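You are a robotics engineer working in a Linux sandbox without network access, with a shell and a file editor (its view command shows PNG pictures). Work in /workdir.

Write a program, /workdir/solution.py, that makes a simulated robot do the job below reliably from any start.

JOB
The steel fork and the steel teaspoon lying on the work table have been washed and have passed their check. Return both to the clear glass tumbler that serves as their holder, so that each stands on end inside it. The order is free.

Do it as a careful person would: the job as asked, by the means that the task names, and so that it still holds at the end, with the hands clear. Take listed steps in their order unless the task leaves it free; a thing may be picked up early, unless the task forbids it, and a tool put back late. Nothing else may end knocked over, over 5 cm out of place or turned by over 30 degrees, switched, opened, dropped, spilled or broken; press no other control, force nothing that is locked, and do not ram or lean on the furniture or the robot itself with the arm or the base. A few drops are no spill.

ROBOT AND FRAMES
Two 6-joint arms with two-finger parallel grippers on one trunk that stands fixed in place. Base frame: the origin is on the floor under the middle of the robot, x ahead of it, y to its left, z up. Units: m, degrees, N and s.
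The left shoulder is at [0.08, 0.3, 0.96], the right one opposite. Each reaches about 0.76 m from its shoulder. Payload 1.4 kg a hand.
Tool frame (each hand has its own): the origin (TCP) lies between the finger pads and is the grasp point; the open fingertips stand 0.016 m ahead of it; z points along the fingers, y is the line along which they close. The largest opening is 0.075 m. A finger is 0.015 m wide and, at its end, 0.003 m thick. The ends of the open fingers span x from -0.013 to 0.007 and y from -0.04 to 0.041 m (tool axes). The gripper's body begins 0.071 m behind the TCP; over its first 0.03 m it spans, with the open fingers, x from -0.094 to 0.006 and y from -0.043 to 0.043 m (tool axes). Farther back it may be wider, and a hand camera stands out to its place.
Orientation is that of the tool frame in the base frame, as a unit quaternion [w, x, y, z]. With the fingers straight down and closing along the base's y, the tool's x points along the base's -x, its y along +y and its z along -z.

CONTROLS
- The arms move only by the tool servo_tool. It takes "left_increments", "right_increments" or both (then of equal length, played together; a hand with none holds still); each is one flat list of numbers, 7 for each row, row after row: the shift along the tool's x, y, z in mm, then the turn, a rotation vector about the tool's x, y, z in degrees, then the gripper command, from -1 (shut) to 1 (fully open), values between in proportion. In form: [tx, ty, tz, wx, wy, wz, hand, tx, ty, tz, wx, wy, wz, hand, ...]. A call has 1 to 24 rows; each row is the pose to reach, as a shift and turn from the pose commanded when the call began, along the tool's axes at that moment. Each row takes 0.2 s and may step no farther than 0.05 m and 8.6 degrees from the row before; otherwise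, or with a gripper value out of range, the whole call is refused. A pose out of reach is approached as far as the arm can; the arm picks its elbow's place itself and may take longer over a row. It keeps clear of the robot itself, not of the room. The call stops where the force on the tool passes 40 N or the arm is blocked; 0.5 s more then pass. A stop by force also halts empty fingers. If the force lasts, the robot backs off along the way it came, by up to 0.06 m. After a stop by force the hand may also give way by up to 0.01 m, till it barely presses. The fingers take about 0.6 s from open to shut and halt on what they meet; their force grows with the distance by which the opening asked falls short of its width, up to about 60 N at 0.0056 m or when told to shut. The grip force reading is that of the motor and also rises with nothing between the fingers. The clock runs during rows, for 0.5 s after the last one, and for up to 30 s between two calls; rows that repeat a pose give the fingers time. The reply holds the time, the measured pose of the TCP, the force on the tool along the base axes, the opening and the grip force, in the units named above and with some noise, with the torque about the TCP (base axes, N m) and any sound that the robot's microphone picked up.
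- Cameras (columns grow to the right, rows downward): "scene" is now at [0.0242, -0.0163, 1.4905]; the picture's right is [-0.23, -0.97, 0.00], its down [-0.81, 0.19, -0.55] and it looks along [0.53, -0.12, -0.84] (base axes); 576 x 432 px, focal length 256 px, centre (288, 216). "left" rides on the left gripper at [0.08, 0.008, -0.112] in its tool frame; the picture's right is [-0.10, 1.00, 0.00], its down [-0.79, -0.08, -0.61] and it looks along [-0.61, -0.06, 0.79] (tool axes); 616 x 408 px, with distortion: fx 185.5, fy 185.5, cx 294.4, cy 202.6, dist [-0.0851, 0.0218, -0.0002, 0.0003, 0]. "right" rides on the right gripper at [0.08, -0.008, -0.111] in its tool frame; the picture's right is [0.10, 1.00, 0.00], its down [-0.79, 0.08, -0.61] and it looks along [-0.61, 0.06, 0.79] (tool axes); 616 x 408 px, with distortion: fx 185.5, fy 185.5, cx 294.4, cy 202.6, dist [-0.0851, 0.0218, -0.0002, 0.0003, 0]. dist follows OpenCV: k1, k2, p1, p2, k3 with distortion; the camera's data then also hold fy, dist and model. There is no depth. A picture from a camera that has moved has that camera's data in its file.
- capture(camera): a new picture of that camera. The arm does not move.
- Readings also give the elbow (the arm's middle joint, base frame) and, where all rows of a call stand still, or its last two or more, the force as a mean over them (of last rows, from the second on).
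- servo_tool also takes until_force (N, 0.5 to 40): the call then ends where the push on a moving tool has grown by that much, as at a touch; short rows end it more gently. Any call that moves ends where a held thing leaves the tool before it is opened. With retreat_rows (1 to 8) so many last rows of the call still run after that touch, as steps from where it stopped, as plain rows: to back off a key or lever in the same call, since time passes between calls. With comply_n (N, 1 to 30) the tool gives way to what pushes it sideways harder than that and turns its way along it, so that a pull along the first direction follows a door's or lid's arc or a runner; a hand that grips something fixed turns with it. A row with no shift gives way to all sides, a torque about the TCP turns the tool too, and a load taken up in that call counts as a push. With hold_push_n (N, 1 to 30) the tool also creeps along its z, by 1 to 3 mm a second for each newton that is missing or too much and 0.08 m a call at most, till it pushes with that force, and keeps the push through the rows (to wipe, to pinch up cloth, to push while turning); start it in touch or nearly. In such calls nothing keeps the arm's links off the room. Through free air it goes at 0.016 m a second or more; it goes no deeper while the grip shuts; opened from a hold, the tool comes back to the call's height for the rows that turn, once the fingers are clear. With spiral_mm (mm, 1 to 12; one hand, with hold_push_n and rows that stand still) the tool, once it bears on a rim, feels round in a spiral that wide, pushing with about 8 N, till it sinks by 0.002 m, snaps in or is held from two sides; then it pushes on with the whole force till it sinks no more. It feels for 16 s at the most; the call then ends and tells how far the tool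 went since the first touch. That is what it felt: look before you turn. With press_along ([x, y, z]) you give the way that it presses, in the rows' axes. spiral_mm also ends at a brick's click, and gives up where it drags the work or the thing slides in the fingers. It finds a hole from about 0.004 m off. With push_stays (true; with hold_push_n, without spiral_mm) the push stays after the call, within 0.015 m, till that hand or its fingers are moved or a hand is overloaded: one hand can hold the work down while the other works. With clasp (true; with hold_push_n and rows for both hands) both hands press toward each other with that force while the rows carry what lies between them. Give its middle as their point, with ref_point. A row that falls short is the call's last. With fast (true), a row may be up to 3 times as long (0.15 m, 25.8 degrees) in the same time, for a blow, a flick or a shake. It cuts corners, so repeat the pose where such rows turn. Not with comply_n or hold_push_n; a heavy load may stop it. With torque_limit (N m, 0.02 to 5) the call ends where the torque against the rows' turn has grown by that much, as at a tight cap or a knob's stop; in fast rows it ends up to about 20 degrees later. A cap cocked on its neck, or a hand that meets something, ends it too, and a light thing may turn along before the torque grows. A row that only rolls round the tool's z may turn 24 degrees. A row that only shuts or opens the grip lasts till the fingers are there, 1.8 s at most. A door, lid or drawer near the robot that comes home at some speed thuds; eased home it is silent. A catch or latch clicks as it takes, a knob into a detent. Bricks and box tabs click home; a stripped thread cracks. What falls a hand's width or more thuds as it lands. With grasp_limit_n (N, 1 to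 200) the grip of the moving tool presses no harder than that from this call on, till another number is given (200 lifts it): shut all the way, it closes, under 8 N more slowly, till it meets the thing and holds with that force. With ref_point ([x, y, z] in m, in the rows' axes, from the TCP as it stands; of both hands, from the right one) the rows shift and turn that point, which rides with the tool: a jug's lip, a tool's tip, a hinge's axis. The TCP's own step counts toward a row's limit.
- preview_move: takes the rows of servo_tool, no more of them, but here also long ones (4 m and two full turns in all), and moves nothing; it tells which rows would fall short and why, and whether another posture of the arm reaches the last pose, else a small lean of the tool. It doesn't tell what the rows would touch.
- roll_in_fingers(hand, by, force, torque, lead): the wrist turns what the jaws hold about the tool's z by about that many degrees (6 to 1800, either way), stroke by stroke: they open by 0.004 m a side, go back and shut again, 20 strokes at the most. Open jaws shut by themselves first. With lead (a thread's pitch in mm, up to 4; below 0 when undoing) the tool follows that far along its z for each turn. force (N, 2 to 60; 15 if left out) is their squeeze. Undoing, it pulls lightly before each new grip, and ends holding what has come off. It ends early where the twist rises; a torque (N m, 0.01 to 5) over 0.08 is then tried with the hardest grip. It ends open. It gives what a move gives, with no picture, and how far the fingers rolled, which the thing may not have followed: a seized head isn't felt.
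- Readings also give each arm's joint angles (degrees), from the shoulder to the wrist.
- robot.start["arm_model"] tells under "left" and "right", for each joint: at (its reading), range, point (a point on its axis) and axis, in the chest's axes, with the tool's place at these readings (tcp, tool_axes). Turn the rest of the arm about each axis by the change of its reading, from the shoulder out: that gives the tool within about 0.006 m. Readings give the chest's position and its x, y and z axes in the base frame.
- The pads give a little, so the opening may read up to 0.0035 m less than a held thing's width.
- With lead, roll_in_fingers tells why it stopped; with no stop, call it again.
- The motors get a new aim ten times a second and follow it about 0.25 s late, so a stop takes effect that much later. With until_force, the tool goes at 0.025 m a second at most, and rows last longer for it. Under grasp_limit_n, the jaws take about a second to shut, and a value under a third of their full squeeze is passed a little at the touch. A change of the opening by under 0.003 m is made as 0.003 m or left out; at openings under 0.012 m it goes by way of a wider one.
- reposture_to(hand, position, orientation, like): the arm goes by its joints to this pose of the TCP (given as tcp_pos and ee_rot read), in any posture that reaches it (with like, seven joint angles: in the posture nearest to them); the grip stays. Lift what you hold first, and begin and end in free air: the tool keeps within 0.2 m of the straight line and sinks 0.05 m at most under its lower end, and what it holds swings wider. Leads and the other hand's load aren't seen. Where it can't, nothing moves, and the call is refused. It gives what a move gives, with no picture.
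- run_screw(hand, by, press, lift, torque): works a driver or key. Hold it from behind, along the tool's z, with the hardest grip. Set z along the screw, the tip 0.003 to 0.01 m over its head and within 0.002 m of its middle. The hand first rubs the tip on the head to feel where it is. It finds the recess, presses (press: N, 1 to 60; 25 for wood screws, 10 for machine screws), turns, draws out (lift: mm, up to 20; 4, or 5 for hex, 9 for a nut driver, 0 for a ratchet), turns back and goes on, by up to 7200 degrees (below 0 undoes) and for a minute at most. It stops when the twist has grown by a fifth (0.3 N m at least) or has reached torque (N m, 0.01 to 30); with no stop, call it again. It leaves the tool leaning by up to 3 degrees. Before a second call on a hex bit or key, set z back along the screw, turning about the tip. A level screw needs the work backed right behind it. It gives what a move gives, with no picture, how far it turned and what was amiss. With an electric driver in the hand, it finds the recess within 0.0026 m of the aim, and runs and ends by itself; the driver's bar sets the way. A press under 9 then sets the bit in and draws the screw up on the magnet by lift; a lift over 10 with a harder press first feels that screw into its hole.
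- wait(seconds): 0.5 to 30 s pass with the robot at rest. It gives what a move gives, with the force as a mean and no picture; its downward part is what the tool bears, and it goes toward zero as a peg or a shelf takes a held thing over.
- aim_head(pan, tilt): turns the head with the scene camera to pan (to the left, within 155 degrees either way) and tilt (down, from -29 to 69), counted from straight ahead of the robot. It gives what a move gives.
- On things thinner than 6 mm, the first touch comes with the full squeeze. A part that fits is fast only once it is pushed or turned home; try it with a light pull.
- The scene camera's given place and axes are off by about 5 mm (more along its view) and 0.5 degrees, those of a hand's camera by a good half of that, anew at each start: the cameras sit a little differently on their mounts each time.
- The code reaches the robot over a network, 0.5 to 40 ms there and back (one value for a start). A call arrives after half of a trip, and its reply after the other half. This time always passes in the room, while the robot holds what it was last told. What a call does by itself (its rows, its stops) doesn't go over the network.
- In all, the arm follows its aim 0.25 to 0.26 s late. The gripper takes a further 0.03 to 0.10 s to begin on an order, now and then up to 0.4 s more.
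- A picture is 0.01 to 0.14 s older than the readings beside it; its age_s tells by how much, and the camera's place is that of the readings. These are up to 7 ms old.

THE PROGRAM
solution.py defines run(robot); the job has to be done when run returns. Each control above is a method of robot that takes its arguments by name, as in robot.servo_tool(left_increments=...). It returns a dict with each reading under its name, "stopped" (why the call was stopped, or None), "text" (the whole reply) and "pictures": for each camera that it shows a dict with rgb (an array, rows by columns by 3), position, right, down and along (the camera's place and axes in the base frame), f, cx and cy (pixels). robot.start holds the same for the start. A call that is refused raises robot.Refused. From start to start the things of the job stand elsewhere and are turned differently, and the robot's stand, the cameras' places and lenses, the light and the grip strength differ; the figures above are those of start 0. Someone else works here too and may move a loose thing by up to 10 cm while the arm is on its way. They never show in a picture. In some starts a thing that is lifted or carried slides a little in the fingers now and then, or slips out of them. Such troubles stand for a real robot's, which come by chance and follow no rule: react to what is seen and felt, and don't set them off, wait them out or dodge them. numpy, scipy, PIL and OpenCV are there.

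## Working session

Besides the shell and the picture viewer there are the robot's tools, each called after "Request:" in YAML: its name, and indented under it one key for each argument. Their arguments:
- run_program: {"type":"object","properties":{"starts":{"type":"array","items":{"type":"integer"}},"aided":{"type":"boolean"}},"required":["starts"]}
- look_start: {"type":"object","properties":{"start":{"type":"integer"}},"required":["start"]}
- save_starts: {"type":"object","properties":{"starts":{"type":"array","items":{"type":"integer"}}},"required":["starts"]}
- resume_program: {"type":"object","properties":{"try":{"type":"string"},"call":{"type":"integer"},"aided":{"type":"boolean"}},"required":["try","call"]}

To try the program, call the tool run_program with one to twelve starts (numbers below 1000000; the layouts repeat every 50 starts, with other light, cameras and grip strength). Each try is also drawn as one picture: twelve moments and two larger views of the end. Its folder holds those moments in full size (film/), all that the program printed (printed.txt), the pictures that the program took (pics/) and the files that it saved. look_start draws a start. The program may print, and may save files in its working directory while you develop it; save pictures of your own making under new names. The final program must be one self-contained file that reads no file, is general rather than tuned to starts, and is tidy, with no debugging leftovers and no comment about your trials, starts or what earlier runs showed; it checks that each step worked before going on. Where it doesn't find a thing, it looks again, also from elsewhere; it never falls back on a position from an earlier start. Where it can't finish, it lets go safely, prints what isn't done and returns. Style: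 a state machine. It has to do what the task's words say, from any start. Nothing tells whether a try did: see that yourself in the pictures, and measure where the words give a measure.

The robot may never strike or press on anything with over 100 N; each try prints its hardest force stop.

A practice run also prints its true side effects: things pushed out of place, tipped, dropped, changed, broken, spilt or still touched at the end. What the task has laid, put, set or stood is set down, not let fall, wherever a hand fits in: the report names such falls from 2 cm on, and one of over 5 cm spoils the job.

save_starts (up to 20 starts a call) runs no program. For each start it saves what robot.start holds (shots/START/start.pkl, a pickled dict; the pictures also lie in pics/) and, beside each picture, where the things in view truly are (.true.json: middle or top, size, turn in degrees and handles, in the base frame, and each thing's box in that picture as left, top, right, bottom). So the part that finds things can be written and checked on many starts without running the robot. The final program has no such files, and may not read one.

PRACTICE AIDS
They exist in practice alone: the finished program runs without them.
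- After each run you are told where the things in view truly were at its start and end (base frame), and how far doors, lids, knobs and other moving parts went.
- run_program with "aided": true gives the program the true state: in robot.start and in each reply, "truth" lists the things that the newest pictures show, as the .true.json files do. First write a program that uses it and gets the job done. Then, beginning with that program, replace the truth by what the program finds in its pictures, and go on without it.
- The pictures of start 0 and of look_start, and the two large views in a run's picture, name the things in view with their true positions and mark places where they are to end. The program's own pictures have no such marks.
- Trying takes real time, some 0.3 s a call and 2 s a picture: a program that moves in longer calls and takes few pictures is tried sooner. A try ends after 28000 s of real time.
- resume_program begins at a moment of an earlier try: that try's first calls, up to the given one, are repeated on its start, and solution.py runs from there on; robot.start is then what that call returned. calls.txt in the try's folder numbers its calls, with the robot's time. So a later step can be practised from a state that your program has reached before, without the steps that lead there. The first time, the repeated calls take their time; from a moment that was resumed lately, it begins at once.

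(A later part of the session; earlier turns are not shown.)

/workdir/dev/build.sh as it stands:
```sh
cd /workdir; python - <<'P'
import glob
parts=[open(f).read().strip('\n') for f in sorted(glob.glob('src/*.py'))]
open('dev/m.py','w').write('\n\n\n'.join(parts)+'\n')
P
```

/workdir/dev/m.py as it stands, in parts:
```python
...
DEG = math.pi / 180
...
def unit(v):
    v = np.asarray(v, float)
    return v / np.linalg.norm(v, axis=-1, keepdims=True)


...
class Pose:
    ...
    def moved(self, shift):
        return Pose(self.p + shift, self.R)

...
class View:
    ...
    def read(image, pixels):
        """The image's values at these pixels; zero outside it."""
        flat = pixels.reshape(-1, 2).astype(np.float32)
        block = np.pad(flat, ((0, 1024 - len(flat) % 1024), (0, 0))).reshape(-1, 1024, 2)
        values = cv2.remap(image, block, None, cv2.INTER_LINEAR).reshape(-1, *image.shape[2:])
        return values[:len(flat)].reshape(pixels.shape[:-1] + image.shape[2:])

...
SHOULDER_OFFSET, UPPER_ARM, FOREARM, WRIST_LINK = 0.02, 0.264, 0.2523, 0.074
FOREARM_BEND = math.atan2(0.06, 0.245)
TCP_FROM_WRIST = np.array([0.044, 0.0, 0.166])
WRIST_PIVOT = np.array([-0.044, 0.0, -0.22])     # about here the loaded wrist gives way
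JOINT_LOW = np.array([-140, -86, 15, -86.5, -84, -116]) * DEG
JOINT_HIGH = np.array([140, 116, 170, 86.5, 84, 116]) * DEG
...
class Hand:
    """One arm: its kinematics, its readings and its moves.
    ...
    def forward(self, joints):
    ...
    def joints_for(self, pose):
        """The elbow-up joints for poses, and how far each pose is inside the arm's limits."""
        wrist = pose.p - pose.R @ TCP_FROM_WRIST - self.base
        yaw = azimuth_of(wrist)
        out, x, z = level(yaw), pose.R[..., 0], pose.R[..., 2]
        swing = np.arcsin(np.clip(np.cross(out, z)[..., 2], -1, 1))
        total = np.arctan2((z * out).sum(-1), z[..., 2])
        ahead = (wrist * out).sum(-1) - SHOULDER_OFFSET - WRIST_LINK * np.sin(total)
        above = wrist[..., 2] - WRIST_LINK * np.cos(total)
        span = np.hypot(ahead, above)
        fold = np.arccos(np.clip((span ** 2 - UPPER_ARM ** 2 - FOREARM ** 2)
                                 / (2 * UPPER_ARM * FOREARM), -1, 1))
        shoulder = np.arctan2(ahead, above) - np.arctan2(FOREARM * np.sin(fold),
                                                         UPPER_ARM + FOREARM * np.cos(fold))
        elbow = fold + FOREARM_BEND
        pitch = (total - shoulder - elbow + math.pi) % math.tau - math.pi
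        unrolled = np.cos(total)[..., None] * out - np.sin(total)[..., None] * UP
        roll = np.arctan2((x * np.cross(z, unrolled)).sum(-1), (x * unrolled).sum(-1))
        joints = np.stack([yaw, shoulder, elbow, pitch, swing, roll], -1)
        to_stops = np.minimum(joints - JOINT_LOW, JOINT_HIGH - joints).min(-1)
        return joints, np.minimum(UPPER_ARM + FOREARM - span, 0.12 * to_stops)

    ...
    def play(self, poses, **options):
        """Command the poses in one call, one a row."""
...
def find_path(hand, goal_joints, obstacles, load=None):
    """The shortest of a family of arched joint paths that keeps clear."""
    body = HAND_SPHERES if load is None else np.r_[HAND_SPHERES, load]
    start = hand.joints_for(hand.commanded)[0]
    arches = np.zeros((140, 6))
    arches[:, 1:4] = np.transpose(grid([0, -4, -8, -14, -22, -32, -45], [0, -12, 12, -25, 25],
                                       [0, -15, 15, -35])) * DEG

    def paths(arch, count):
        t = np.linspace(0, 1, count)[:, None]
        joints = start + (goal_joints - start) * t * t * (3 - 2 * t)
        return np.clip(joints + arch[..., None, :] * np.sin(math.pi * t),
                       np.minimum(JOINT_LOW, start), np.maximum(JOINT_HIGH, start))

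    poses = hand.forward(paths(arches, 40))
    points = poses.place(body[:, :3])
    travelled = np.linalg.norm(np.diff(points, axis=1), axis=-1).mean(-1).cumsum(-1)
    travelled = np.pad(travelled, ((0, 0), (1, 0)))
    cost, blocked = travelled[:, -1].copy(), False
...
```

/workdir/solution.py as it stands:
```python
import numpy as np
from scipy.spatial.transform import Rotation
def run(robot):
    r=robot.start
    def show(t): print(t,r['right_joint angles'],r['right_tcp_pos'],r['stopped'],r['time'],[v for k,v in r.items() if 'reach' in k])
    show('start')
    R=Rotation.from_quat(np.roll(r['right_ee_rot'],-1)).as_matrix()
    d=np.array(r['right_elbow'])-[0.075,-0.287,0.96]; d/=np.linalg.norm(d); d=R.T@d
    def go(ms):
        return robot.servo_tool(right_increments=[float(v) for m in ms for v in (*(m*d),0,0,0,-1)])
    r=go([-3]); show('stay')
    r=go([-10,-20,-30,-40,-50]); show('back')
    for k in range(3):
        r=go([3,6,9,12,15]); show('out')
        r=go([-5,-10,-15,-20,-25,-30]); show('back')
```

```bash
cd /workdir && sh dev/build.sh && cat dev/m.py > solution.py && cat >> solution.py <<'P'

def run(robot):
    H=Hand(robot,'right'); r=robot.start
    def show(t): print(t,r['right_joint angles'],r['right_tcp_pos'],r['stopped'],r['time'],[v for k,v in r.items() if 'reach' in k],r['text'][:0])
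    show('start')
    j=H.joints_for(H.pose)[0]; print(j/DEG)
    for d in ([0,-35,50,-15,0,0],):
        k=j+np.array(d)*DEG; p=H.forward(k); q=np.roll(Rotation.from_matrix(p.R).as_quat(),1); print(p.p)
        kd=k/DEG
        r=robot.reposture_to(hand='right',position=[float(v) for v in p.p],orientation=[float(v) for v in q],like=[float(v) for v in (kd[0],kd[1],0,kd[2],kd[3],90-kd[4],kd[5])]); show('re')
        r=robot.wait(seconds=1); show('wait')
P
```

```text
(no output)
```

Request:
resume_program:
  try: "031_start214"
  call: 28
  aided: true

```text
start 214: the program ran to its end; ended at 56 s after 2 calls; force stops 0; side effects: teaspoon is still touched; picture: runs/036_start214/film.png
truly, at the start (base frame, m): fork middle [0.35, 0.243, 0.911], turned 51.0 degrees; tumbler top [0.549, 0.105, 0.912], turned 172.0 degrees; teaspoon middle [0.466, -0.073, 0.907], turned -141.0 degrees; tumbler middle [0.549, 0.105, 0.946], turned 172.0 degrees; utensil drawer middle [0.506, -0.5, 0.768], slid to 0.0 (shut 0.0, open 0.34); cutlery drawer middle [0.506, 0.077, 0.768], slid to 0.0 (shut 0.0, open 0.34)
truly, at the end (base frame, m): fork middle [0.35, 0.243, 0.911], turned 51.0 degrees; teaspoon middle [0.528, 0.108, 1.129], turned -141.0 degrees; tumbler middle [0.549, 0.105, 0.946], turned 172.0 degrees; cutlery drawer middle [0.506, 0.077, 0.768], slid to 0.0 (shut 0.0, open 0.34); red checked tea towel middle [0.79, 0.256, 0.901], its own corners [[0.552, 0.324, 0.901], [0.554, 0.319, 0.903], [1.011, 0.34, 0.903], [1.013, 0.342, 0.901]], 54% lying open
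truly, parts that move: utensil drawer slides from 0 (shut) to 340 (open) mm: 0 at the start, 0 to 0 on the way, 0 at the end; cutlery drawer slides from 0 (shut) to 340 (open) mm: 0 at the start, 0 to 0 on the way, 0 at the end
start [42.5, 62.5, 0.0, 0.7, 41.2, 94.3, 2.6] [0.5591, 0.1433, 1.1438] stopped in row 4 (right hand): the arm was blocked; the commanded pose is now the measured one 53.3 [] 
[42.5244193  50.16012551 25.99309579 28.2649826  -4.3506189   2.55553563]
[0.47727519 0.0682572  1.16763333]
re [42.5, 55.4, 0.0, 2.1, 51.3, 94.3, 2.6] [0.5278, 0.1146, 1.1726] None 54.8 [] 
wait [42.5, 55.4, 0.0, 2.1, 51.3, 94.3, 2.6] [0.5277, 0.1146, 1.1728] None 56.3 []
```

```bash
cd /workdir && cat dev/m.py > solution.py && cat >> solution.py <<'P'

def run(robot):
    H=Hand(robot,'right')
    def show(t): r=H.reading; print(t,r['right_joint angles'],r['right_tcp_pos'],r['stopped'],r['time'],[v for k,v in r.items() if 'reach' in k])
    show('start'); H.opening=0
    for k in range(5):
        j=H.joints_for(H.pose)[0]; H.commanded=H.commanded
        fold=j[2]-FOREARM_BEND
        path=[H.forward(j+(f*DEG-fold)*np.array([0,-0.49,1,-0.51,0,0])) for f in (8,4,0,0,0,0,4,8,12,16)]
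        try: H.play(path)
        except Setback as e: print(e)
        show('through')
        if H.reading['right_joint angles'][3]>14: break
P
```

```text
(no output)
```

Request:
resume_program:
  try: "031_start214"
  call: 28
  aided: true

```text
start 214: the program ran to its end; ended at 66 s after 5 calls; force stops 0; side effects: teaspoon is still touched; picture: runs/037_start214/film.png
truly, at the start (base frame, m): fork middle [0.35, 0.243, 0.911], turned 51.0 degrees; tumbler top [0.549, 0.105, 0.912], turned 172.0 degrees; teaspoon middle [0.466, -0.073, 0.907], turned -141.0 degrees; tumbler middle [0.549, 0.105, 0.946], turned 172.0 degrees; utensil drawer middle [0.506, -0.5, 0.768], slid to 0.0 (shut 0.0, open 0.34); cutlery drawer middle [0.506, 0.077, 0.768], slid to 0.0 (shut 0.0, open 0.34)
truly, at the end (base frame, m): fork middle [0.35, 0.243, 0.911], turned 51.0 degrees; teaspoon middle [0.551, 0.129, 1.129], turned -142.0 degrees; tumbler middle [0.549, 0.105, 0.946], turned 172.0 degrees; red checked tea towel middle [0.79, 0.256, 0.901], its own corners [[0.552, 0.324, 0.901], [0.554, 0.319, 0.903], [1.011, 0.34, 0.903], [1.013, 0.342, 0.901]], 54% lying open; cutlery drawer middle [0.506, 0.077, 0.768], slid to 0.0 (shut 0.0, open 0.34)
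truly, parts that move: utensil drawer slides from 0 (shut) to 340 (open) mm: 0 at the start, 0 to 0 on the way, 0 at the end; cutlery drawer slides from 0 (shut) to 340 (open) mm: 0 at the start, 0 to 0 on the way, 0 at the end
start [42.5, 62.5, 0.0, 0.7, 41.2, 94.3, 2.6] [0.5591, 0.1433, 1.1438] stopped in row 4 (right hand): the arm was blocked; the commanded pose is now the measured one 53.3 []
through [42.5, 61.3, 0.0, 2.1, 41.1, 94.3, 2.6] [0.5572, 0.1419, 1.1477] None 55.8 []
through [42.6, 60.9, 0.0, 1.5, 41.8, 94.3, 2.6] [0.5543, 0.1399, 1.1538] None 58.3 []
through [42.6, 59.9, 0.0, 2.0, 41.8, 94.3, 2.6] [0.5522, 0.1381, 1.1609] None 60.8 []
through [42.6, 59.5, 0.0, 1.8, 42.2, 94.3, 2.5] [0.5509, 0.1365, 1.1651] None 63.3 []
through [42.4, 58.6, 0.0, 1.8, 42.7, 94.3, 2.5] [0.5486, 0.1326, 1.1736] None 65.8 []
```

```bash
cd /workdir && cat dev/m.py > solution.py && cat >> solution.py <<'P'

def run(robot):
    H=Hand(robot,'right')
    def show(t): r=H.reading; print(t,r['right_joint angles'],r['right_tcp_pos'],r['stopped'],r['time'],[v for k,v in r.items() if 'reach' in k])
    show('start'); H.opening=0
    for k in range(4):
        d=unit(np.array(H.reading['right_elbow'])-H.base)
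        try: H.play([H.commanded.moved(0.03*d)])
        except Setback as e: print(e)
        show('out')
    try: H.play([H.commanded.moved(-s*d) for s in (0.01,0.02,0.03)])
    except Setback as e: print(e)
    show('back')
P
```

```text
(no output)
```

Request:
resume_program:
  try: "031_start214"
  call: 28
  aided: true

```text
start 214: the program ran to its end; ended at 57 s after 5 calls; force stops 0; side effects: teaspoon is still touched; picture: runs/038_start214/film.png
truly, at the start (base frame, m): fork middle [0.35, 0.243, 0.911], turned 51.0 degrees; tumbler top [0.549, 0.105, 0.912], turned 172.0 degrees; teaspoon middle [0.466, -0.073, 0.907], turned -141.0 degrees; tumbler middle [0.549, 0.105, 0.946], turned 172.0 degrees; utensil drawer middle [0.506, -0.5, 0.768], slid to 0.0 (shut 0.0, open 0.34); cutlery drawer middle [0.506, 0.077, 0.768], slid to 0.0 (shut 0.0, open 0.34)
truly, at the end (base frame, m): fork middle [0.35, 0.243, 0.911], turned 51.0 degrees; teaspoon middle [0.554, 0.132, 1.095], turned -142.0 degrees; tumbler middle [0.549, 0.105, 0.946], turned 172.0 degrees; red checked tea towel middle [0.79, 0.256, 0.901], its own corners [[0.552, 0.324, 0.901], [0.554, 0.319, 0.903], [1.011, 0.34, 0.903], [1.013, 0.342, 0.901]], 54% lying open; cutlery drawer middle [0.506, 0.077, 0.768], slid to 0.0 (shut 0.0, open 0.34)
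truly, parts that move: utensil drawer slides from 0 (shut) to 340 (open) mm: 0 at the start, 0 to 0 on the way, 0 at the end; cutlery drawer slides from 0 (shut) to 340 (open) mm: 0 at the start, 0 to 0 on the way, 0 at the end
start [42.5, 62.5, 0.0, 0.7, 41.2, 94.3, 2.6] [0.5591, 0.1433, 1.1438] stopped in row 4 (right hand): the arm was blocked; the commanded pose is now the measured one 53.3 []
out [42.5, 60.0, 0.0, 8.5, 37.7, 94.3, 2.5] [0.5631, 0.1469, 1.1282] None 54.0 ['row 1 (row 1: the arm is stretched; short by 0.026 m and 0.0 degrees)']
out [42.5, 60.0, 0.0, 8.5, 37.7, 94.3, 2.5] [0.5631, 0.1469, 1.1279] None 54.7 ['row 1 (row 1: the arm is stretched; short by 0.029 m and 0.0 degrees)']
out [42.5, 60.0, 0.0, 8.5, 37.7, 94.3, 2.5] [0.5631, 0.1469, 1.1279] None 55.4 ['row 1 (row 1: the arm is stretched; short by 0.03 m and 0.0 degrees)']
out [42.5, 60.0, 0.0, 8.5, 37.7, 94.3, 2.5] [0.5631, 0.1469, 1.1279] None 56.1 ['row 1 (row 1: the arm is stretched; short by 0.031 m and 0.0 degrees)']
back [42.5, 61.1, 0.0, 2.2, 43.5, 94.3, 2.6] [0.5533, 0.1386, 1.1397] None 57.2 []
```

```bash
cd /workdir && python - <<'P'
import re
def sub(f,a,b):
    t=open(f).read(); assert t.count(a)==1,(f,a); open(f,'w').write(t.replace(a,b))
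sub('src/30_arm.py',"""TCP_FROM_WRIST = np.array([0.044, 0.0, 0.166])
""","""LEAST_FOLD = 7 * DEG        # a straighter elbow may snap through and lock on the wrong side
FULL_SPAN = math.hypot(UPPER_ARM + FOREARM * math.cos(LEAST_FOLD), FOREARM * math.sin(LEAST_FOLD))
TCP_FROM_WRIST = np.array([0.044, 0.0, 0.166])
""")
sub('src/30_arm.py',"""                                 / (2 * UPPER_ARM * FOREARM), -1, 1))""","""                                 / (2 * UPPER_ARM * FOREARM), -1, math.cos(LEAST_FOLD)))""")
sub('src/30_arm.py',"np.minimum(UPPER_ARM + FOREARM - span, 0.12 * to_stops)","np.minimum(FULL_SPAN - span, 0.12 * to_stops)")
sub('src/40_plan.py',"""                                       [0, -15, 15, -35])) * DEG

""","""                                       [0, -15, 15, -35])) * DEG
    low, high = np.minimum(JOINT_LOW, start), np.maximum(JOINT_HIGH, start)
    low[2] = min(start[2], goal_joints[2], FOREARM_BEND + 2.5 * LEAST_FOLD)

""")
sub('src/40_plan.py',"""        return np.clip(joints + arch[..., None, :] * np.sin(math.pi * t),
                       np.minimum(JOINT_LOW, start), np.maximum(JOINT_HIGH, start))
""","""        return np.clip(joints + arch[..., None, :] * np.sin(math.pi * t), low, high)
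""")
P
sh dev/mk.sh; awk 'length>100' dev/m.py; ls dev/*.py | tr '\n' ' '
```

```text
dev/aided_job.py dev/base.py dev/cam.py dev/core0.py dev/data.py dev/e1.py dev/e2.py dev/e3.py dev/e4.py dev/e5.py dev/e6.py dev/ends.py dev/final_026.py dev/flip.py dev/harness.py dev/ins.py dev/kin.py dev/lib.py dev/m.py dev/m_old.py dev/mont.py dev/moves.py dev/pics.py dev/sets.py dev/show.py dev/slide.py dev/slips.py dev/spy.py dev/spy2.py dev/summ.py dev/t1.py dev/t10.py dev/t11.py dev/t12.py dev/t13.py dev/t14.py dev/t15.py dev/t16.py dev/t17.py dev/t18.py dev/t19.py dev/t2.py dev/t20.py dev/t21.py dev/t22.py dev/t23.py dev/t24.py dev/t25.py dev/t26.py dev/t27.py dev/t28.py dev/t29.py dev/t3.py dev/t30.py dev/t31.py dev/t32.py dev/t33.py dev/t34.py dev/t35.py dev/t36.py dev/t37.py dev/t4.py dev/t40.py dev/t41.py dev/t42.py dev/t43.py dev/t44.py dev/t45.py dev/t46.py dev/t47.py dev/t48.py dev/t49.py dev/t5.py dev/t6.py dev/t7.py dev/t8.py dev/t9.py 
```

Request:
run_program:
  starts: [224,225,226,227,228,229,230,231,232,233,234,235]
  aided: true

```text
start 224: the program ran to its end; ended at 206 s after 109 calls; force stops 0; side effects: none; picture: runs/039_start224/film.png
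truly, at the start (base frame, m): fork middle [0.474, 0.24, 0.911], turned -117.0 degrees; tumbler top [0.735, -0.014, 0.912], turned 119.0 degrees; teaspoon middle [0.581, -0.108, 0.907], turned 15.0 degrees; utensil drawer middle [0.606, -0.45, 0.768], slid to 0.0 (shut 0.0, open 0.34); cutlery drawer middle [0.606, 0.127, 0.768], slid to 0.0 (shut 0.0, open 0.34)
truly, at the end (base frame, m): fork middle [0.755, -0.039, 0.991], turned 137.0 degrees; tumbler top [0.735, -0.014, 0.912], turned 119.0 degrees; teaspoon middle [0.763, -0.012, 0.975], turned -124.0 degrees
truly, parts that move: utensil drawer slides from 0 (shut) to 340 (open) mm: 0 at the start, 0 to 0 on the way, 0 at the end; cutlery drawer slides from 0 (shut) to 340 (open) mm: 0 at the start, 0 to 0 on the way, 0 at the end; wire clamp lever turns from 0 (shut) to 155 (open) degrees: -0 at the start, -0 to -0 on the way, -0 at the end; wooden jar lid turns from 0 (shut) to 125 (open) degrees: -0 at the start, -0 to -0 on the way, -0 at the end; wire clamp loop turns from 0 (shut) to 235 (open) degrees: -0.3 at the start, -0.3 to -0.3 on the way, -0.3 at the end; wire clamp bow slides from 0 (shut) to 9 (open) mm: 1.5 at the start, 1.5 to 1.5 on the way, 1.5 at the end
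Setback in step 'pinch': the right hand was stopped: stopped in row 6 (right hand): the held thing left the tool; the commanded pose is now the measured one
The teaspoon stands in the glass.
The fork stands in the glass.

start 225: the program ran to its end; ended at 120 s after 67 calls; force stops 0; side effects: none; picture: runs/039_start225/film.png
truly, at the start (base frame, m): fork middle [0.413, 0.244, 0.911], turned 142.0 degrees; tumbler top [0.723, 0.047, 0.912], turned 74.0 degrees; teaspoon middle [0.327, -0.149, 0.907], turned -79.0 degrees; utensil drawer middle [0.506, -0.5, 0.768], slid to 0.0 (shut 0.0, open 0.34); cutlery drawer middle [0.506, 0.077, 0.768], slid to 0.0 (shut 0.0, open 0.34)
truly, at the end (base frame, m): fork middle [0.752, 0.035, 0.99], turned 159.0 degrees; tumbler top [0.723, 0.047, 0.912], turned 74.0 degrees; teaspoon middle [0.752, 0.044, 0.976], turned -136.0 degrees; utensil drawer middle [0.506, -0.5, 0.768], slid to 0.0 (shut 0.0, open 0.34)
truly, parts that move: utensil drawer slides from 0 (shut) to 340 (open) mm: 0 at the start, 0 to 0 on the way, 0 at the end; cutlery drawer slides from 0 (shut) to 340 (open) mm: 0 at the start, 0 to 0 on the way, 0 at the end; wire clamp lever turns from 0 (shut) to 155 (open) degrees: -0 at the start, -0 to -0 on the way, -0 at the end; wire clamp bow slides from 0 (shut) to 9 (open) mm: 1.5 at the start, 1.5 to 1.5 on the way, 1.5 at the end; wooden jar lid turns from 0 (shut) to 125 (open) degrees: -0 at the start, -0 to -0 on the way, -0 at the end
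The teaspoon stands in the glass.
The fork stands in the glass.

start 226: the program ran to its end; ended at 120 s after 67 calls; force stops 0; side effects: none; picture: runs/039_start226/film.png
truly, at the start (base frame, m): fork middle [0.382, 0.09, 0.911], turned 41.0 degrees; tumbler top [0.585, 0.145, 0.912], turned 121.0 degrees; teaspoon middle [0.347, -0.104, 0.907], turned -90.0 degrees; tumbler middle [0.585, 0.145, 0.946], turned 121.0 degrees; cutlery drawer middle [0.506, 0.127, 0.768], slid to 0.0 (shut 0.0, open 0.34); utensil drawer middle [0.506, -0.45, 0.768], slid to 0.0 (shut 0.0, open 0.34)
truly, at the end (base frame, m): fork middle [0.613, 0.133, 0.991], turned 159.0 degrees; tumbler top [0.585, 0.145, 0.912], turned 121.0 degrees; teaspoon middle [0.613, 0.136, 0.976], turned -150.0 degrees; utensil drawer middle [0.506, -0.45, 0.768], slid to 0.0 (shut 0.0, open 0.34)
truly, parts that move: cutlery drawer slides from 0 (shut) to 340 (open) mm: 0 at the start, 0 to 0 on the way, 0 at the end; utensil drawer slides from 0 (shut) to 340 (open) mm: 0 at the start, 0 to 0 on the way, 0 at the end; wire clamp bow slides from 0 (shut) to 9 (open) mm: 1.5 at the start, 1.5 to 1.5 on the way, 1.5 at the end; wire clamp lever turns from 0 (shut) to 155 (open) degrees: -0 at the start, -0 to -0 on the way, -0 at the end; wooden jar lid turns from 0 (shut) to 125 (open) degrees: -0 at the start, -0 to -0 on the way, -0 at the end
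The teaspoon stands in the glass.
The fork stands in the glass.

start 227: the program ran to its end; ended at 126 s after 66 calls; force stops 0; side effects: none; picture: runs/039_start227/film.png
truly, at the start (base frame, m): fork middle [0.434, 0.225, 0.911], turned -167.0 degrees; tumbler top [0.735, -0.077, 0.912], turned 104.0 degrees; teaspoon middle [0.479, -0.144, 0.907], turned 124.0 degrees; utensil drawer middle [0.506, -0.55, 0.768], slid to 0.0 (shut 0.0, open 0.34); cutlery drawer middle [0.506, 0.027, 0.768], slid to 0.0 (shut 0.0, open 0.34)
truly, at the end (base frame, m): fork middle [0.765, -0.082, 0.993], turned 162.0 degrees; tumbler top [0.735, -0.077, 0.912], turned 104.0 degrees; teaspoon middle [0.751, -0.09, 0.97], turned -175.0 degrees; utensil drawer middle [0.506, -0.55, 0.768], slid to 0.0 (shut 0.0, open 0.34)
truly, parts that move: utensil drawer slides from 0 (shut) to 340 (open) mm: 0 at the start, 0 to 0 on the way, 0 at the end; cutlery drawer slides from 0 (shut) to 340 (open) mm: 0 at the start, 0 to 0 on the way, 0 at the end; wire clamp lever turns from 0 (shut) to 155 (open) degrees: -0 at the start, -0 to -0 on the way, -0 at the end; wire clamp bow slides from 0 (shut) to 9 (open) mm: 1.5 at the start, 1.5 to 1.5 on the way, 1.5 at the end; wooden jar lid turns from 0 (shut) to 125 (open) degrees: -0 at the start, -0 to -0 on the way, -0 at the end
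The teaspoon stands in the glass.
The fork stands in the glass.

start 228: the program ran to its end; ended at 183 s after 101 calls; force stops 0; side effects: none; picture: runs/039_start228/film.png
truly, at the start (base frame, m): fork middle [0.489, -0.1, 0.911], turned -86.0 degrees; tumbler top [0.818, -0.214, 0.912], turned 22.0 degrees; teaspoon middle [0.449, -0.286, 0.907], turned -177.0 degrees; cutlery drawer middle [0.606, -0.073, 0.768], slid to 0.0 (shut 0.0, open 0.34)
truly, at the end (base frame, m): fork middle [0.842, -0.206, 0.994], turned -162.0 degrees; tumbler top [0.818, -0.214, 0.912], turned 22.0 degrees; teaspoon middle [0.845, -0.205, 0.976], turned -153.0 degrees
truly, parts that move: cutlery drawer slides from 0 (shut) to 340 (open) mm: 0 at the start, 0 to 0 on the way, 0 at the end; utensil drawer slides from 0 (shut) to 340 (open) mm: 0 at the start, 0 to 0 on the way, 0 at the end; wire clamp lever turns from 0 (shut) to 155 (open) degrees: -0 at the start, -0 to -0 on the way, -0 at the end; wire clamp bow slides from 0 (shut) to 9 (open) mm: 1.5 at the start, 1.5 to 1.5 on the way, 1.5 at the end; wire clamp loop turns from 0 (shut) to 235 (open) degrees: -0.3 at the start, -0.3 to -0.3 on the way, -0.3 at the end; wooden jar lid turns from 0 (shut) to 125 (open) degrees: -0 at the start, -0 to -0 on the way, -0 at the end
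Setback in step 'sight': the teaspoon cannot be stood in the glass from this grasp
The teaspoon stands in the glass.
The fork stands in the glass.

start 229: the program ran to its end; ended at 175 s after 106 calls; force stops 0; side effects: none; picture: runs/039_start229/film.png
truly, at the start (base frame, m): fork middle [0.492, 0.087, 0.911], turned -124.0 degrees; tumbler top [0.706, -0.109, 0.912], turned -27.0 degrees; teaspoon middle [0.446, -0.126, 0.907], turned -144.0 degrees; utensil drawer middle [0.606, -0.5, 0.768], slid to 0.0 (shut 0.0, open 0.34); cutlery drawer middle [0.606, 0.077, 0.768], slid to 0.0 (shut 0.0, open 0.34); tumbler middle [0.706, -0.109, 0.946], turned -27.0 degrees
truly, at the end (base frame, m): fork middle [0.731, -0.127, 0.99], turned 144.0 degrees; tumbler top [0.706, -0.109, 0.912], turned -27.0 degrees; teaspoon middle [0.735, -0.116, 0.976], turned -145.0 degrees
truly, parts that move: utensil drawer slides from 0 (shut) to 340 (open) mm: 0 at the start, 0 to 0 on the way, 0 at the end; cutlery drawer slides from 0 (shut) to 340 (open) mm: 0 at the start, 0 to 0 on the way, 0 at the end; wire clamp lever turns from 0 (shut) to 155 (open) degrees: -0 at the start, -0 to -0 on the way, -0 at the end; wooden jar lid turns from 0 (shut) to 125 (open) degrees: -0 at the start, -0 to -0 on the way, -0 at the end; wire clamp bow slides from 0 (shut) to 9 (open) mm: 1.5 at the start, 1.5 to 1.5 on the way, 1.5 at the end
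Setback in step 'pinch': the left hand was stopped: stopped in row 8 (left hand): the held thing left the tool; the commanded pose is now the measured one
The teaspoon stands in the glass.
The fork stands in the glass.

start 230: the program ran to its end; ended at 325 s after 170 calls; force stops 0; side effects: none; picture: runs/039_start230/film.png
truly, at the start (base frame, m): fork middle [0.505, 0.142, 0.911], turned -67.0 degrees; tumbler top [0.764, -0.028, 0.912], turned -140.0 degrees; teaspoon middle [0.525, -0.099, 0.907], turned 116.0 degrees; utensil drawer middle [0.606, -0.45, 0.768], slid to 0.0 (shut 0.0, open 0.34); cutlery drawer middle [0.606, 0.127, 0.768], slid to 0.0 (shut 0.0, open 0.34)
truly, at the end (base frame, m): fork middle [0.793, -0.02, 0.99], turned -164.0 degrees; tumbler top [0.763, -0.029, 0.912], turned -140.0 degrees; teaspoon middle [0.789, -0.017, 0.975], turned -105.0 degrees
truly, parts that move: utensil drawer slides from 0 (shut) to 340 (open) mm: 0 at the start, 0 to 0 on the way, 0 at the end; cutlery drawer slides from 0 (shut) to 340 (open) mm: 0 at the start, 0 to 0 on the way, 0 at the end; wire clamp lever turns from 0 (shut) to 155 (open) degrees: -0 at the start, -0 to -0 on the way, -0 at the end; wooden jar lid turns from 0 (shut) to 125 (open) degrees: -0 at the start, -0 to -0 on the way, -0 at the end; wire clamp bow slides from 0 (shut) to 9 (open) mm: 1.5 at the start, 1.5 to 1.5 on the way, 1.5 at the end
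Setback in step 'insert': the fork met something on its way down
Setback in step 'insert': the fork met something on its way down
The teaspoon stands in the glass.
The fork stands in the glass.

start 231: the program ran to its end; ended at 179 s after 99 calls; force stops 0; side effects: none; picture: runs/039_start231/film.png
truly, at the start (base frame, m): fork middle [0.517, 0.141, 0.911], turned -75.0 degrees; tumbler top [0.744, -0.062, 0.912], turned 143.0 degrees; teaspoon middle [0.59, -0.081, 0.907], turned -131.0 degrees; utensil drawer middle [0.606, -0.55, 0.768], slid to 0.0 (shut 0.0, open 0.34); cutlery drawer middle [0.606, 0.027, 0.768], slid to 0.0 (shut 0.0, open 0.34)
truly, at the end (base frame, m): fork middle [0.771, -0.078, 0.99], turned 151.0 degrees; tumbler top [0.744, -0.062, 0.912], turned 143.0 degrees; teaspoon middle [0.773, -0.069, 0.976], turned -145.0 degrees
truly, parts that move: utensil drawer slides from 0 (shut) to 340 (open) mm: 0 at the start, 0 to 0 on the way, 0 at the end; cutlery drawer slides from 0 (shut) to 340 (open) mm: 0 at the start, 0 to 0 on the way, 0 at the end; wire clamp bow slides from 0 (shut) to 9 (open) mm: 1.5 at the start, 1.5 to 1.5 on the way, 1.5 at the end; wire clamp lever turns from 0 (shut) to 155 (open) degrees: -0 at the start, -0 to -0 on the way, -0 at the end; wooden jar lid turns from 0 (shut) to 125 (open) degrees: -0 at the start, -0 to -0 on the way, -0 at the end
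The teaspoon stands in the glass.
The fork stands in the glass.

start 232: the program ran to its end; ended at 366 s after 198 calls; force stops 0; side effects: none; picture: runs/039_start232/film.png
truly, at the start (base frame, m): fork middle [0.507, 0.239, 0.911], turned -71.0 degrees; tumbler top [0.695, 0.055, 0.912], turned 122.0 degrees; teaspoon middle [0.473, -0.008, 0.907], turned -147.0 degrees; utensil drawer middle [0.506, -0.5, 0.768], slid to 0.0 (shut 0.0, open 0.34); cutlery drawer middle [0.506, 0.077, 0.768], slid to 0.0 (shut 0.0, open 0.34)
truly, at the end (base frame, m): fork middle [0.724, 0.044, 0.991], turned 161.0 degrees; tumbler top [0.695, 0.055, 0.912], turned 122.0 degrees; teaspoon middle [0.724, 0.048, 0.976], turned -148.0 degrees; utensil drawer middle [0.506, -0.5, 0.768], slid to 0.0 (shut 0.0, open 0.34)
truly, parts that move: utensil drawer slides from 0 (shut) to 340 (open) mm: 0 at the start, 0 to 0 on the way, 0 at the end; cutlery drawer slides from 0 (shut) to 340 (open) mm: 0 at the start, 0 to 0 on the way, 0 at the end; wire clamp lever turns from 0 (shut) to 155 (open) degrees: -0 at the start, -0 to -0 on the way, -0 at the end; wooden jar lid turns from 0 (shut) to 125 (open) degrees: -0 at the start, -0 to -0 on the way, -0 at the end; wire clamp bow slides from 0 (shut) to 9 (open) mm: 1.5 at the start, 1.5 to 1.5 on the way, 1.5 at the end
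Setback in step 'insert': the fork met something on its way down
Setback in step 'insert': the fork met something on its way down
Setback in step 'insert': the fork met something on its way down
The teaspoon stands in the glass.
The fork stands in the glass.

start 233: the program ran to its end; ended at 188 s after 102 calls; force stops 0; side effects: none; picture: runs/039_start233/film.png
truly, at the start (base frame, m): fork middle [0.563, 0.193, 0.911], turned -102.0 degrees; tumbler top [0.749, -0.029, 0.912], turned 178.0 degrees; teaspoon middle [0.459, -0.237, 0.907], turned -157.0 degrees; cutlery drawer middle [0.556, 0.077, 0.768], slid to 0.0 (shut 0.0, open 0.34); utensil drawer middle [0.556, -0.5, 0.768], slid to 0.0 (shut 0.0, open 0.34)
truly, at the end (base frame, m): fork middle [0.78, -0.026, 0.991], turned -171.0 degrees; tumbler top [0.749, -0.029, 0.912], turned 178.0 degrees; teaspoon middle [0.771, -0.012, 0.975], turned -92.0 degrees; utensil drawer middle [0.556, -0.5, 0.768], slid to 0.0 (shut 0.0, open 0.34)
truly, parts that move: cutlery drawer slides from 0 (shut) to 340 (open) mm: 0 at the start, 0 to 0 on the way, 0 at the end; utensil drawer slides from 0 (shut) to 340 (open) mm: 0 at the start, 0 to 0 on the way, 0 at the end; wire clamp lever turns from 0 (shut) to 155 (open) degrees: -0 at the start, -0 to -0 on the way, -0 at the end; wire clamp bow slides from 0 (shut) to 9 (open) mm: 1.5 at the start, 1.5 to 1.5 on the way, 1.5 at the end; wooden jar lid turns from 0 (shut) to 125 (open) degrees: -0 at the start, -0 to -0 on the way, -0 at the end; wire clamp loop turns from 0 (shut) to 235 (open) degrees: -0.3 at the start, -0.3 to -0.3 on the way, -0.3 at the end
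The teaspoon stands in the glass.
The fork stands in the glass.

start 234: the program ran to its end; ended at 160 s after 89 calls; force stops 0; side effects: none; picture: runs/039_start234/film.png
truly, at the start (base frame, m): fork middle [0.495, 0.324, 0.911], turned 125.0 degrees; tumbler top [0.684, 0.147, 0.912], turned -38.0 degrees; teaspoon middle [0.427, -0.006, 0.907], turned -74.0 degrees; utensil drawer middle [0.556, -0.45, 0.768], slid to 0.0 (shut 0.0, open 0.34)
truly, at the end (base frame, m): fork middle [0.714, 0.133, 0.994], turned 168.0 degrees; teaspoon middle [0.708, 0.155, 0.973], turned 149.0 degrees; utensil drawer middle [0.556, -0.45, 0.768], slid to 0.0 (shut 0.0, open 0.34)
truly, parts that move: utensil drawer slides from 0 (shut) to 340 (open) mm: 0 at the start, 0 to 0 on the way, 0 at the end; cutlery drawer slides from 0 (shut) to 340 (open) mm: 0 at the start, 0 to 0 on the way, 0 at the end; wooden jar lid turns from 0 (shut) to 125 (open) degrees: -0 at the start, -0 to -0 on the way, -0 at the end; wire clamp lever turns from 0 (shut) to 155 (open) degrees: -0 at the start, -0 to -0 on the way, -0 at the end
The teaspoon stands in the glass.
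The fork stands in the glass.

start 235: the program ran to its end; ended at 178 s after 92 calls; force stops 0; side effects: none; picture: runs/039_start235/film.png
truly, at the start (base frame, m): fork middle [0.429, 0.15, 0.911], turned -2.0 degrees; tumbler top [0.735, 0.023, 0.912], turned 65.0 degrees; teaspoon middle [0.468, -0.189, 0.907], turned -68.0 degrees; cutlery drawer middle [0.506, 0.127, 0.768], slid to 0.0 (shut 0.0, open 0.34); utensil drawer middle [0.506, -0.45, 0.768], slid to 0.0 (shut 0.0, open 0.34)
truly, at the end (base frame, m): fork middle [0.763, 0.038, 0.991], turned -146.0 degrees; teaspoon middle [0.749, 0.046, 0.975], turned -175.0 degrees; utensil drawer middle [0.506, -0.45, 0.768], slid to 0.0 (shut 0.0, open 0.34)
truly, parts that move: cutlery drawer slides from 0 (shut) to 340 (open) mm: 0 at the start, 0 to 0 on the way, 0 at the end; utensil drawer slides from 0 (shut) to 340 (open) mm: 0 at the start, 0 to 0 on the way, 0 at the end; wire clamp bow slides from 0 (shut) to 9 (open) mm: 1.5 at the start, 1.5 to 1.5 on the way, 1.5 at the end; wooden jar lid turns from 0 (shut) to 125 (open) degrees: -0 at the start, -0 to -0 on the way, -0 at the end; wire clamp lever turns from 0 (shut) to 155 (open) degrees: -0 at the start, -0 to -0 on the way, -0 at the end
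The teaspoon stands in the glass.
The fork stands in the glass.
```

```bash
cd /workdir && for s in 230 232; do echo == $s; grep -E "^(sight|insert|release|recover)|sight_rim|look scene call [0-9]+ true|SETB|find_standing|grasp" runs/039_start$s/trace.txt | cut -c1-165; done
```

```text
== 230
      grasp right z [-0.12 -0.14 -0.98] x [ 0.99 -0.02 -0.12] st 0.094 awk 0.2 lay None 0.0s
      grasp right z [-0.23 -0.14 -0.96] x [ 0.97 -0.03 -0.23] st 0.094 awk 0.3 lay None 0.8s
sight call 19 t 37 gap 1.7  
      sight_rim 0.77 give [ 0.4  0.9 -1. ] glass [ 1 -1]
insert call 21 t 41 gap 1.7 true-model(ahead,left,up) [-3 -3 -3] z [1.022, 1.142] tilt 100 lag -10 cost 3.1
    look scene call 24 true-model(ahead,left,up) [-3  0 -4] z [1.017, 1.16] tilt 101 lag 3
release call 31 t 58 gap 1.7 true-model(ahead,left,up) [-2 -1 -4] z [0.909, 1.048] tilt 101 lag 7 
      find_standing teaspoon 0.56 at [ 0.77  -0.025  0.968] hd -142 err [-5 -3 -1] yaw -139.0 tilt 95 z [0.905, 1.033]
      grasp left z [ 0.34  0.16 -0.93] x [-0.94  0.06 -0.34] st 0.102 awk 0.8 lay (array([ 0.46, -0.06,  0.9 ]), -90) 1.3s
      find_standing teaspoon 0.53 at [ 0.77  -0.025  0.968] hd -142 err [-5 -3 -1] yaw -139.0 tilt 95 z [0.905, 1.033]
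      grasp right z [-0.34  0.   -0.94] x [ 0.94  0.   -0.34] st 0.126 awk 0.3 lay None 0.0s
sight call 71 t 141 gap 8.2  
      sight_rim 0.73 give [-0.3  0.8 -0.8] glass [2 0]
insert call 73 t 144 gap 8.2 true-model(ahead,left,up) [-2  1 -3] z [1.005, 1.164] tilt 48 lag -10 cost 2.2
    look scene call 77 true-model(ahead,left,up) [ 1  3 -4] z [1.017, 1.213] tilt 92 lag -1
  SETBACK Setback('the fork met something on its way down')
recover call 83 t 161 gap 8.2  
      find_standing teaspoon 0.53 at [ 0.772 -0.022  0.969] hd -138 err [-4 -2 -1] yaw -136.0 tilt 98 z [0.905, 1.035]
      grasp right z [-0.34  0.   -0.94] x [ 0.94  0.   -0.34] st 0.126 awk 0.3 lay None 0.0s
sight call 110 t 212 gap 7.9  
      sight_rim 0.76 give [-1.   1.2 -2.4] glass [2 1]
insert call 112 t 215 gap 7.9 true-model(ahead,left,up) [2 2 0] z [1.005, 1.164] tilt 48 lag -11 cost 2.0
    look scene call 116 true-model(ahead,left,up) [1 2 2] z [1.023, 1.219] tilt 94 lag -1
  SETBACK Setback('the fork met something on its way down')
recover call 122 t 232 gap 7.9  
      find_standing teaspoon 0.53 at [ 0.772 -0.024  0.968] hd -129 err [-8 -2 -1] yaw -122.0 tilt 58 z [0.905, 1.033]
      grasp right z [-0.23  0.   -0.97] x [ 0.97  0.   -0.23] st 0.126 awk 0.1 lay None 0.0s
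sight call 149 t 284 gap 7.9  
      sight_rim 0.82 give [-0.5  0.6 -0.8] glass [1 1]
insert call 151 t 288 gap 7.9 true-model(ahead,left,up) [-1  2 -2] z [1.006, 1.178] tilt 55 lag -2 cost 1.8
    look scene call 155 true-model(ahead,left,up) [ 0  2 -2] z [1.018, 1.215] tilt 95 lag -2
release call 162 t 306 gap 7.9 true-model(ahead,left,up) [-1  0 -4] z [0.909, 1.106] tilt 81 lag 8 
      find_standing teaspoon 0.34 at [ 0.782 -0.02   0.975] hd -101 err [-7 -3  0] yaw -105.0 tilt 73 z [0.905, 1.045]
      find_standing fork 0.59 at [ 0.789 -0.021  0.991] hd -166 err [-4 -1  1] yaw -164.0 tilt 58 z [0.902, 1.078]
      find_standing teaspoon 0.26 at [ 0.78  -0.012  0.977] hd -89 err [-9  5  2] yaw -105.0 tilt 73 z [0.905, 1.045]
== 232
      grasp left z [-0.23  0.14 -0.96] x [ 0.97  0.03 -0.23] st 0.094 awk 0.3 lay None 0.0s
sight call 17 t 33 gap 6.3  
      sight_rim 0.89 give [ 0.3 -2.1 -0.8] glass [8 2]
insert call 19 t 37 gap 6.3 true-model(ahead,left,up) [-2 -2  1] z [1.029, 1.144] tilt 49 lag -14 cost 1.4
    look scene call 22 true-model(ahead,left,up) [-3 -2  4] z [1.022, 1.161] tilt 72 lag 4
release call 29 t 51 gap 6.3 true-model(ahead,left,up) [-2  0  3] z [0.917, 1.055] tilt 70 lag 4 
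      find_standing teaspoon 0.46 at [0.661 0.055 0.978] hd 15 err [-46   4  11] yaw 165.0 tilt 54 z [0.906, 1.028]
      grasp left z [-0.01  0.   -1.  ] x [ 1.    0.   -0.01] st 0.126 awk 0.0 lay None 0.0s
sight call 48 t 87 gap 8.6  
      sight_rim 0.89 give [-0.1 -2.2 -1.2] glass [7 1]
insert call 51 t 94 gap 8.6 true-model(ahead,left,up) [-5 -2 -2] z [0.993, 1.179] tilt 64 lag -3 cost 4.7
    look scene call 54 true-model(ahead,left,up) [-4 -7 -2] z [1.019, 1.216] tilt 89 lag -1
  SETBACK Setback('the fork met something on its way down')
recover call 60 t 109 gap 8.6  
      find_standing teaspoon 0.46 at [0.66  0.055 0.979] hd 27 err [-47   3  12] yaw 166.0 tilt 54 z [0.906, 1.028]
      grasp left z [ 0.22  0.   -0.98] x [0.98 0.   0.22] st 0.126 awk 0.1 lay None 0.0s
sight call 89 t 157 gap 8.6  
      sight_rim 0.89 give [-0.5 -2.5 -2.2] glass [7 1]
insert call 92 t 165 gap 8.6 true-model(ahead,left,up) [-4 -2  1] z [0.986, 1.181] tilt 76 lag -4 cost 5.2
    look scene call 97 true-model(ahead,left,up) [-4 -5  2] z [1.023, 1.22] tilt 97 lag -3
  SETBACK Setback('the fork met something on its way down')
recover call 103 t 183 gap 8.6  
      find_standing teaspoon 0.52 at [0.662 0.054 0.978] hd 10 err [-46   2  11] yaw 173.0 tilt 55 z [0.905, 1.029]
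      grasp left z [-0.12  0.   -0.99] x [ 0.99  0.   -0.12] st 0.126 awk 0.0 lay None 0.0s
sight call 131 t 231 gap 8.4  
      sight_rim 0.89 give [-0.3 -2.3 -1.4] glass [7 1]
insert call 134 t 238 gap 8.4 true-model(ahead,left,up) [-4 -2  0] z [1.003, 1.181] tilt 58 lag -1 cost 4.8
    look scene call 137 true-model(ahead,left,up) [-4 -6  1] z [1.018, 1.214] tilt 91 lag 2
  SETBACK Setback('the fork met something on its way down')
recover call 143 t 252 gap 8.4  
      find_standing teaspoon 0.36 at [0.664 0.048 0.978] hd 8 err [-47   1   9] yaw -172.0 tilt 59 z [0.904, 1.033]
      grasp left z [ 0.1   0.   -0.99] x [0.99 0.   0.1 ] st 0.126 awk 0.0 lay None 0.0s
sight call 172 t 300 gap 8.4  
      sight_rim 0.93 give [-0.8 -2.6 -2.4] glass [7 2]
insert call 175 t 308 gap 8.4 true-model(ahead,left,up) [-5 -2 -1] z [0.993, 1.185] tilt 71 lag -2 cost 5.1
    look scene call 178 true-model(ahead,left,up) [-5 -6  0] z [1.022, 1.219] tilt 93 lag -1
release call 185 t 325 gap 8.4 true-model(ahead,left,up) [-8 -5  0] z [0.913, 1.11] tilt 82 lag 5 
      find_standing teaspoon 0.21 at [0.671 0.051 0.97 ] hd 5 err [-53   3  -6] yaw -148.0 tilt 72 z [0.906, 1.046]
      find_standing fork 0.07 at [0.661 0.037 1.01 ] hd -6 err [-63  -7  19] yaw 161.0 tilt 58 z [0.902, 1.079]
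      find_standing fork 0.08 at [0.664 0.033 1.01 ] hd -17 err [-60 -11  19] yaw 161.0 tilt 58 z [0.902, 1.079]
      sight_rim 0.72 give [ 0.3 -2.6 -2.4] glass [ 3 -1]
      find_standing teaspoon 0.38 at [0.726 0.047 0.977] hd -150 err [ 2 -1  1] yaw -148.0 tilt 72 z [0.906, 1.046]
      find_standing fork 0.28 at [0.664 0.062 0.994] hd -32 err [-60  18   3] yaw 161.0 tilt 58 z [0.902, 1.079]
      find_standing fork 0.05 at [0.67  0.075 0.994] hd -20 err [-54  31   3] yaw 161.0 tilt 58 z [0.902, 1.079]
      sight_rim 0.54 give [-1.2 -1.2  2.2] glass [ 8 12]
      find_standing teaspoon 0.26 at [0.689 0.04  0.978] hd 3 err [-35  -8   2] yaw -148.0 tilt 72 z [0.906, 1.046]
      find_standing fork 0.16 at [0.735 0.053 1.   ] hd 113 err [11  9  9] yaw 161.0 tilt 58 z [0.902, 1.079]
      find_standing fork 0.18 at [0.737 0.053 1.   ] hd 134 err [13  9  9] yaw 161.0 tilt 58 z [0.902, 1.079]
```

```bash
cd /workdir && python dev/ins.py runs/039_start230 77 83 | cut -c1-260; python dev/ins.py runs/039_start230 116 122 | cut -c1-260; python dev/ins.py runs/039_start232 54 60 | cut -c1-260; grep -h "find_standing teaspoon" runs/0{2[2-7],31,39}*/trace.txt | python -c "
import sys,re,numpy as np
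E=[]
for l in sys.stdin:
    m=re.search(r'teaspoon (\S+) at .*err \[(.*?)\].* z \[(\S+), (\S+)\]',l)
    if m and float(m[4])>1.0: E.append((float(m[1]),np.linalg.norm([float(v) for v in m[2].split()][:2])))
E=np.array(E); print(len(E),(E[:,1]>20).mean(),((E[:,1]>20)&(E[:,0]>0.13)).sum())"
```

```text
78 r d [ -0.  -0. -20.] q [ 62.9  42.  -36.4] rows 6 tcp [ -6.  -2. 210.] pitch -21 F [2. 1. 1.] w 8.2 g [ 0.763 -0.029] | t c [12.  7. 57.] tilt 95 z [0.905, 1.033] | f c [ -1.   2. 182.] tilt 92 z [0.996, 1.192]
79 r d [ -1.   0. -31.] q [ 63.4  47.6 -42.8] rows 6 tcp [ -7.  -3. 183.] pitch -22 F [5. 2. 2.] w 8.2 g [ 0.763 -0.029] | t c [12.  7. 57.] tilt 95 z [0.905, 1.033] | f c [ -2.   1. 155.] tilt 92 z [0.969, 1.165]
80 r d [  3.   2. -19.] q [ 64.1  47.5 -40.4] rows 3 tcp [ -5.  -0. 165.] pitch -19 F [-15.  -6.   0.] w 8.2 g [ 0.763 -0.029] | t c [12.  7. 57.] tilt 95 z [0.905, 1.033] | f c [  0.   2. 137.] tilt 89 z [0.951, 1.147]
81 r d [  5.   1. -15.] q [ 65.5  43.4 -36.3] rows 4 tcp [  0.   1. 165.] pitch -17 F [-8. -3. -2.] w 8.2 g [ 0.763 -0.029] | t c [13.  7. 58.] tilt 97 z [0.905, 1.035] | f c [  4.   3. 137.] tilt 88 z [0.951, 1.147]
82 r d [  6.   2. -25.] q [ 67.2  40.1 -34.3] rows 4 tcp [  4.   2. 163.] pitch -17 F [-6. -3.  4.] w 8.2 g [ 0.763 -0.029] | t c [13.  8. 58.] tilt 97 z [0.905, 1.035] | f c [  6.   4. 136.] tilt 86 z [0.95, 1.147]
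83 r d [-7. -2. 33.] q [ 67.   40.6 -35.4] rows 4 tcp [  3.   2. 165.] pitch -18 F [8. 2. 2.] w 8.2 g [ 0.763 -0.029] | t c [13.  8. 58.] tilt 97 z [0.905, 1.035] | f c [  6.   4. 136.] tilt 86 z [0.95, 1.147]
117 r d [ -1.   1. -20.] q [ 62.2  43.7 -39.8] rows 5 tcp [-11.  -1. 218.] pitch -24 F [-4. -2.  1.] w 7.9 g [ 0.763 -0.029] | t c [13.  9. 58.] tilt 98 z [0.905, 1.035] | f c [ -5.   4. 192.] tilt 94 z [1.006, 1.203]
118 r d [ -1.   0. -35.] q [ 63.4  49.5 -46.7] rows 6 tcp [-11.  -1. 183.] pitch -24 F [-3. -1.  1.] w 7.9 g [ 0.763 -0.029] | t c [13.  9. 58.] tilt 98 z [0.905, 1.035] | f c [ -5.   4. 157.] tilt 94 z [0.97, 1.167]
119 r d [  4.   2. -15.] q [ 63.6  49.5 -42.6] rows 4 tcp [ -8.   1. 164.] pitch -20 F [ 1. -0. -1.] w 7.9 g [ 0.763 -0.029] | t c [13.  9. 58.] tilt 98 z [0.905, 1.035] | f c [ -3.   4. 137.] tilt 90 z [0.951, 1.147]
120 r d [  6.   2. -11.] q [ 65.1  44.3 -36.4] rows 5 tcp [ -2.   3. 162.] pitch -17 F [-10.  -3.  -0.] w 7.9 g [ 0.763 -0.029] | t c [14.  9. 59.] tilt 98 z [0.905, 1.036] | f c [  2.   6. 136.] tilt 87 z [0.95, 1.146]
121 r d [  6.   2. -24.] q [ 67.1  39.8 -32.7] rows 5 tcp [  3.   6. 161.] pitch -16 F [-16.  -6.   2.] w 7.9 g [ 0.763 -0.029] | t c [15. 10. 59.] tilt 98 z [0.905, 1.038] | f c [  6.   8. 135.] tilt 86 z [0.949, 1.145]
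122 r d [-5. -0. 22.] q [ 67.   40.3 -33.9] rows 3 tcp [  2.   6. 162.] pitch -17 F [-6. -3.  1.] w 7.9 g [ 0.763 -0.029] | t c [16. 10. 60.] tilt 98 z [0.905, 1.038] | f c [  5.   7. 135.] tilt 86 z [0.949, 1.146]
55 l d [ -0.   1. -21.] q [46.4 48.4  0.4] rows 8 tcp [ 16.   1. 203.] pitch 5 F [ 4. -2.  2.] w 8.6 g [0.695 0.055] | t c [12. -4. 55.] tilt 54 z [0.906, 1.028] | f c [  8.  -7. 179.] tilt 88 z [0.993, 1.19]
56 l d [ -3.   0. -26.] q [45.7 57.  -6.8] rows 8 tcp [ 16.   1. 169.] pitch 6 F [ 8. -3.  1.] w 8.6 g [0.695 0.055] | t c [12. -4. 55.] tilt 54 z [0.906, 1.028] | f c [  8.  -6. 144.] tilt 87 z [0.957, 1.154]
57 l d [ 1.  0. -6.] q [45.7 57.3 -6.7] rows 2 tcp [ 16.   2. 166.] pitch 6 F [ 4. -2. -0.] w 8.6 g [0.695 0.055] | t c [12. -4. 55.] tilt 54 z [0.906, 1.028] | f c [  8.  -5. 141.] tilt 87 z [0.955, 1.152]
58 l d [  4.  -0. -18.] q [46.3 56.7 -6.8] rows 3 tcp [ 19.   4. 163.] pitch 6 F [-8.  2. -1.] w 8.6 g [0.695 0.055] | t c [13. -4. 55.] tilt 54 z [0.906, 1.029] | f c [ 10.  -3. 140.] tilt 86 z [0.954, 1.15]
59 l d [  7.  -2. -29.] q [ 47.6  58.  -12.3] rows 5 tcp [ 26.   1. 160.] pitch 3 F [-2. -0.  2.] w 8.6 g [0.695 0.055] | t c [13. -3. 55.] tilt 54 z [0.906, 1.029] | f c [ 14.  -4. 139.] tilt 83 z [0.953, 1.15]
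60 l d [-3.  0. 22.] q [ 47.6  58.  -12.4] rows 3 tcp [ 26.   1. 161.] pitch 3 F [-1.  1.  0.] w 8.6 g [0.695 0.055] | t c [13. -3. 55.] tilt 54 z [0.906, 1.029] | f c [ 14.  -4. 139.] tilt 83 z [0.953, 1.15]
226 0.2079646017699115 42
```

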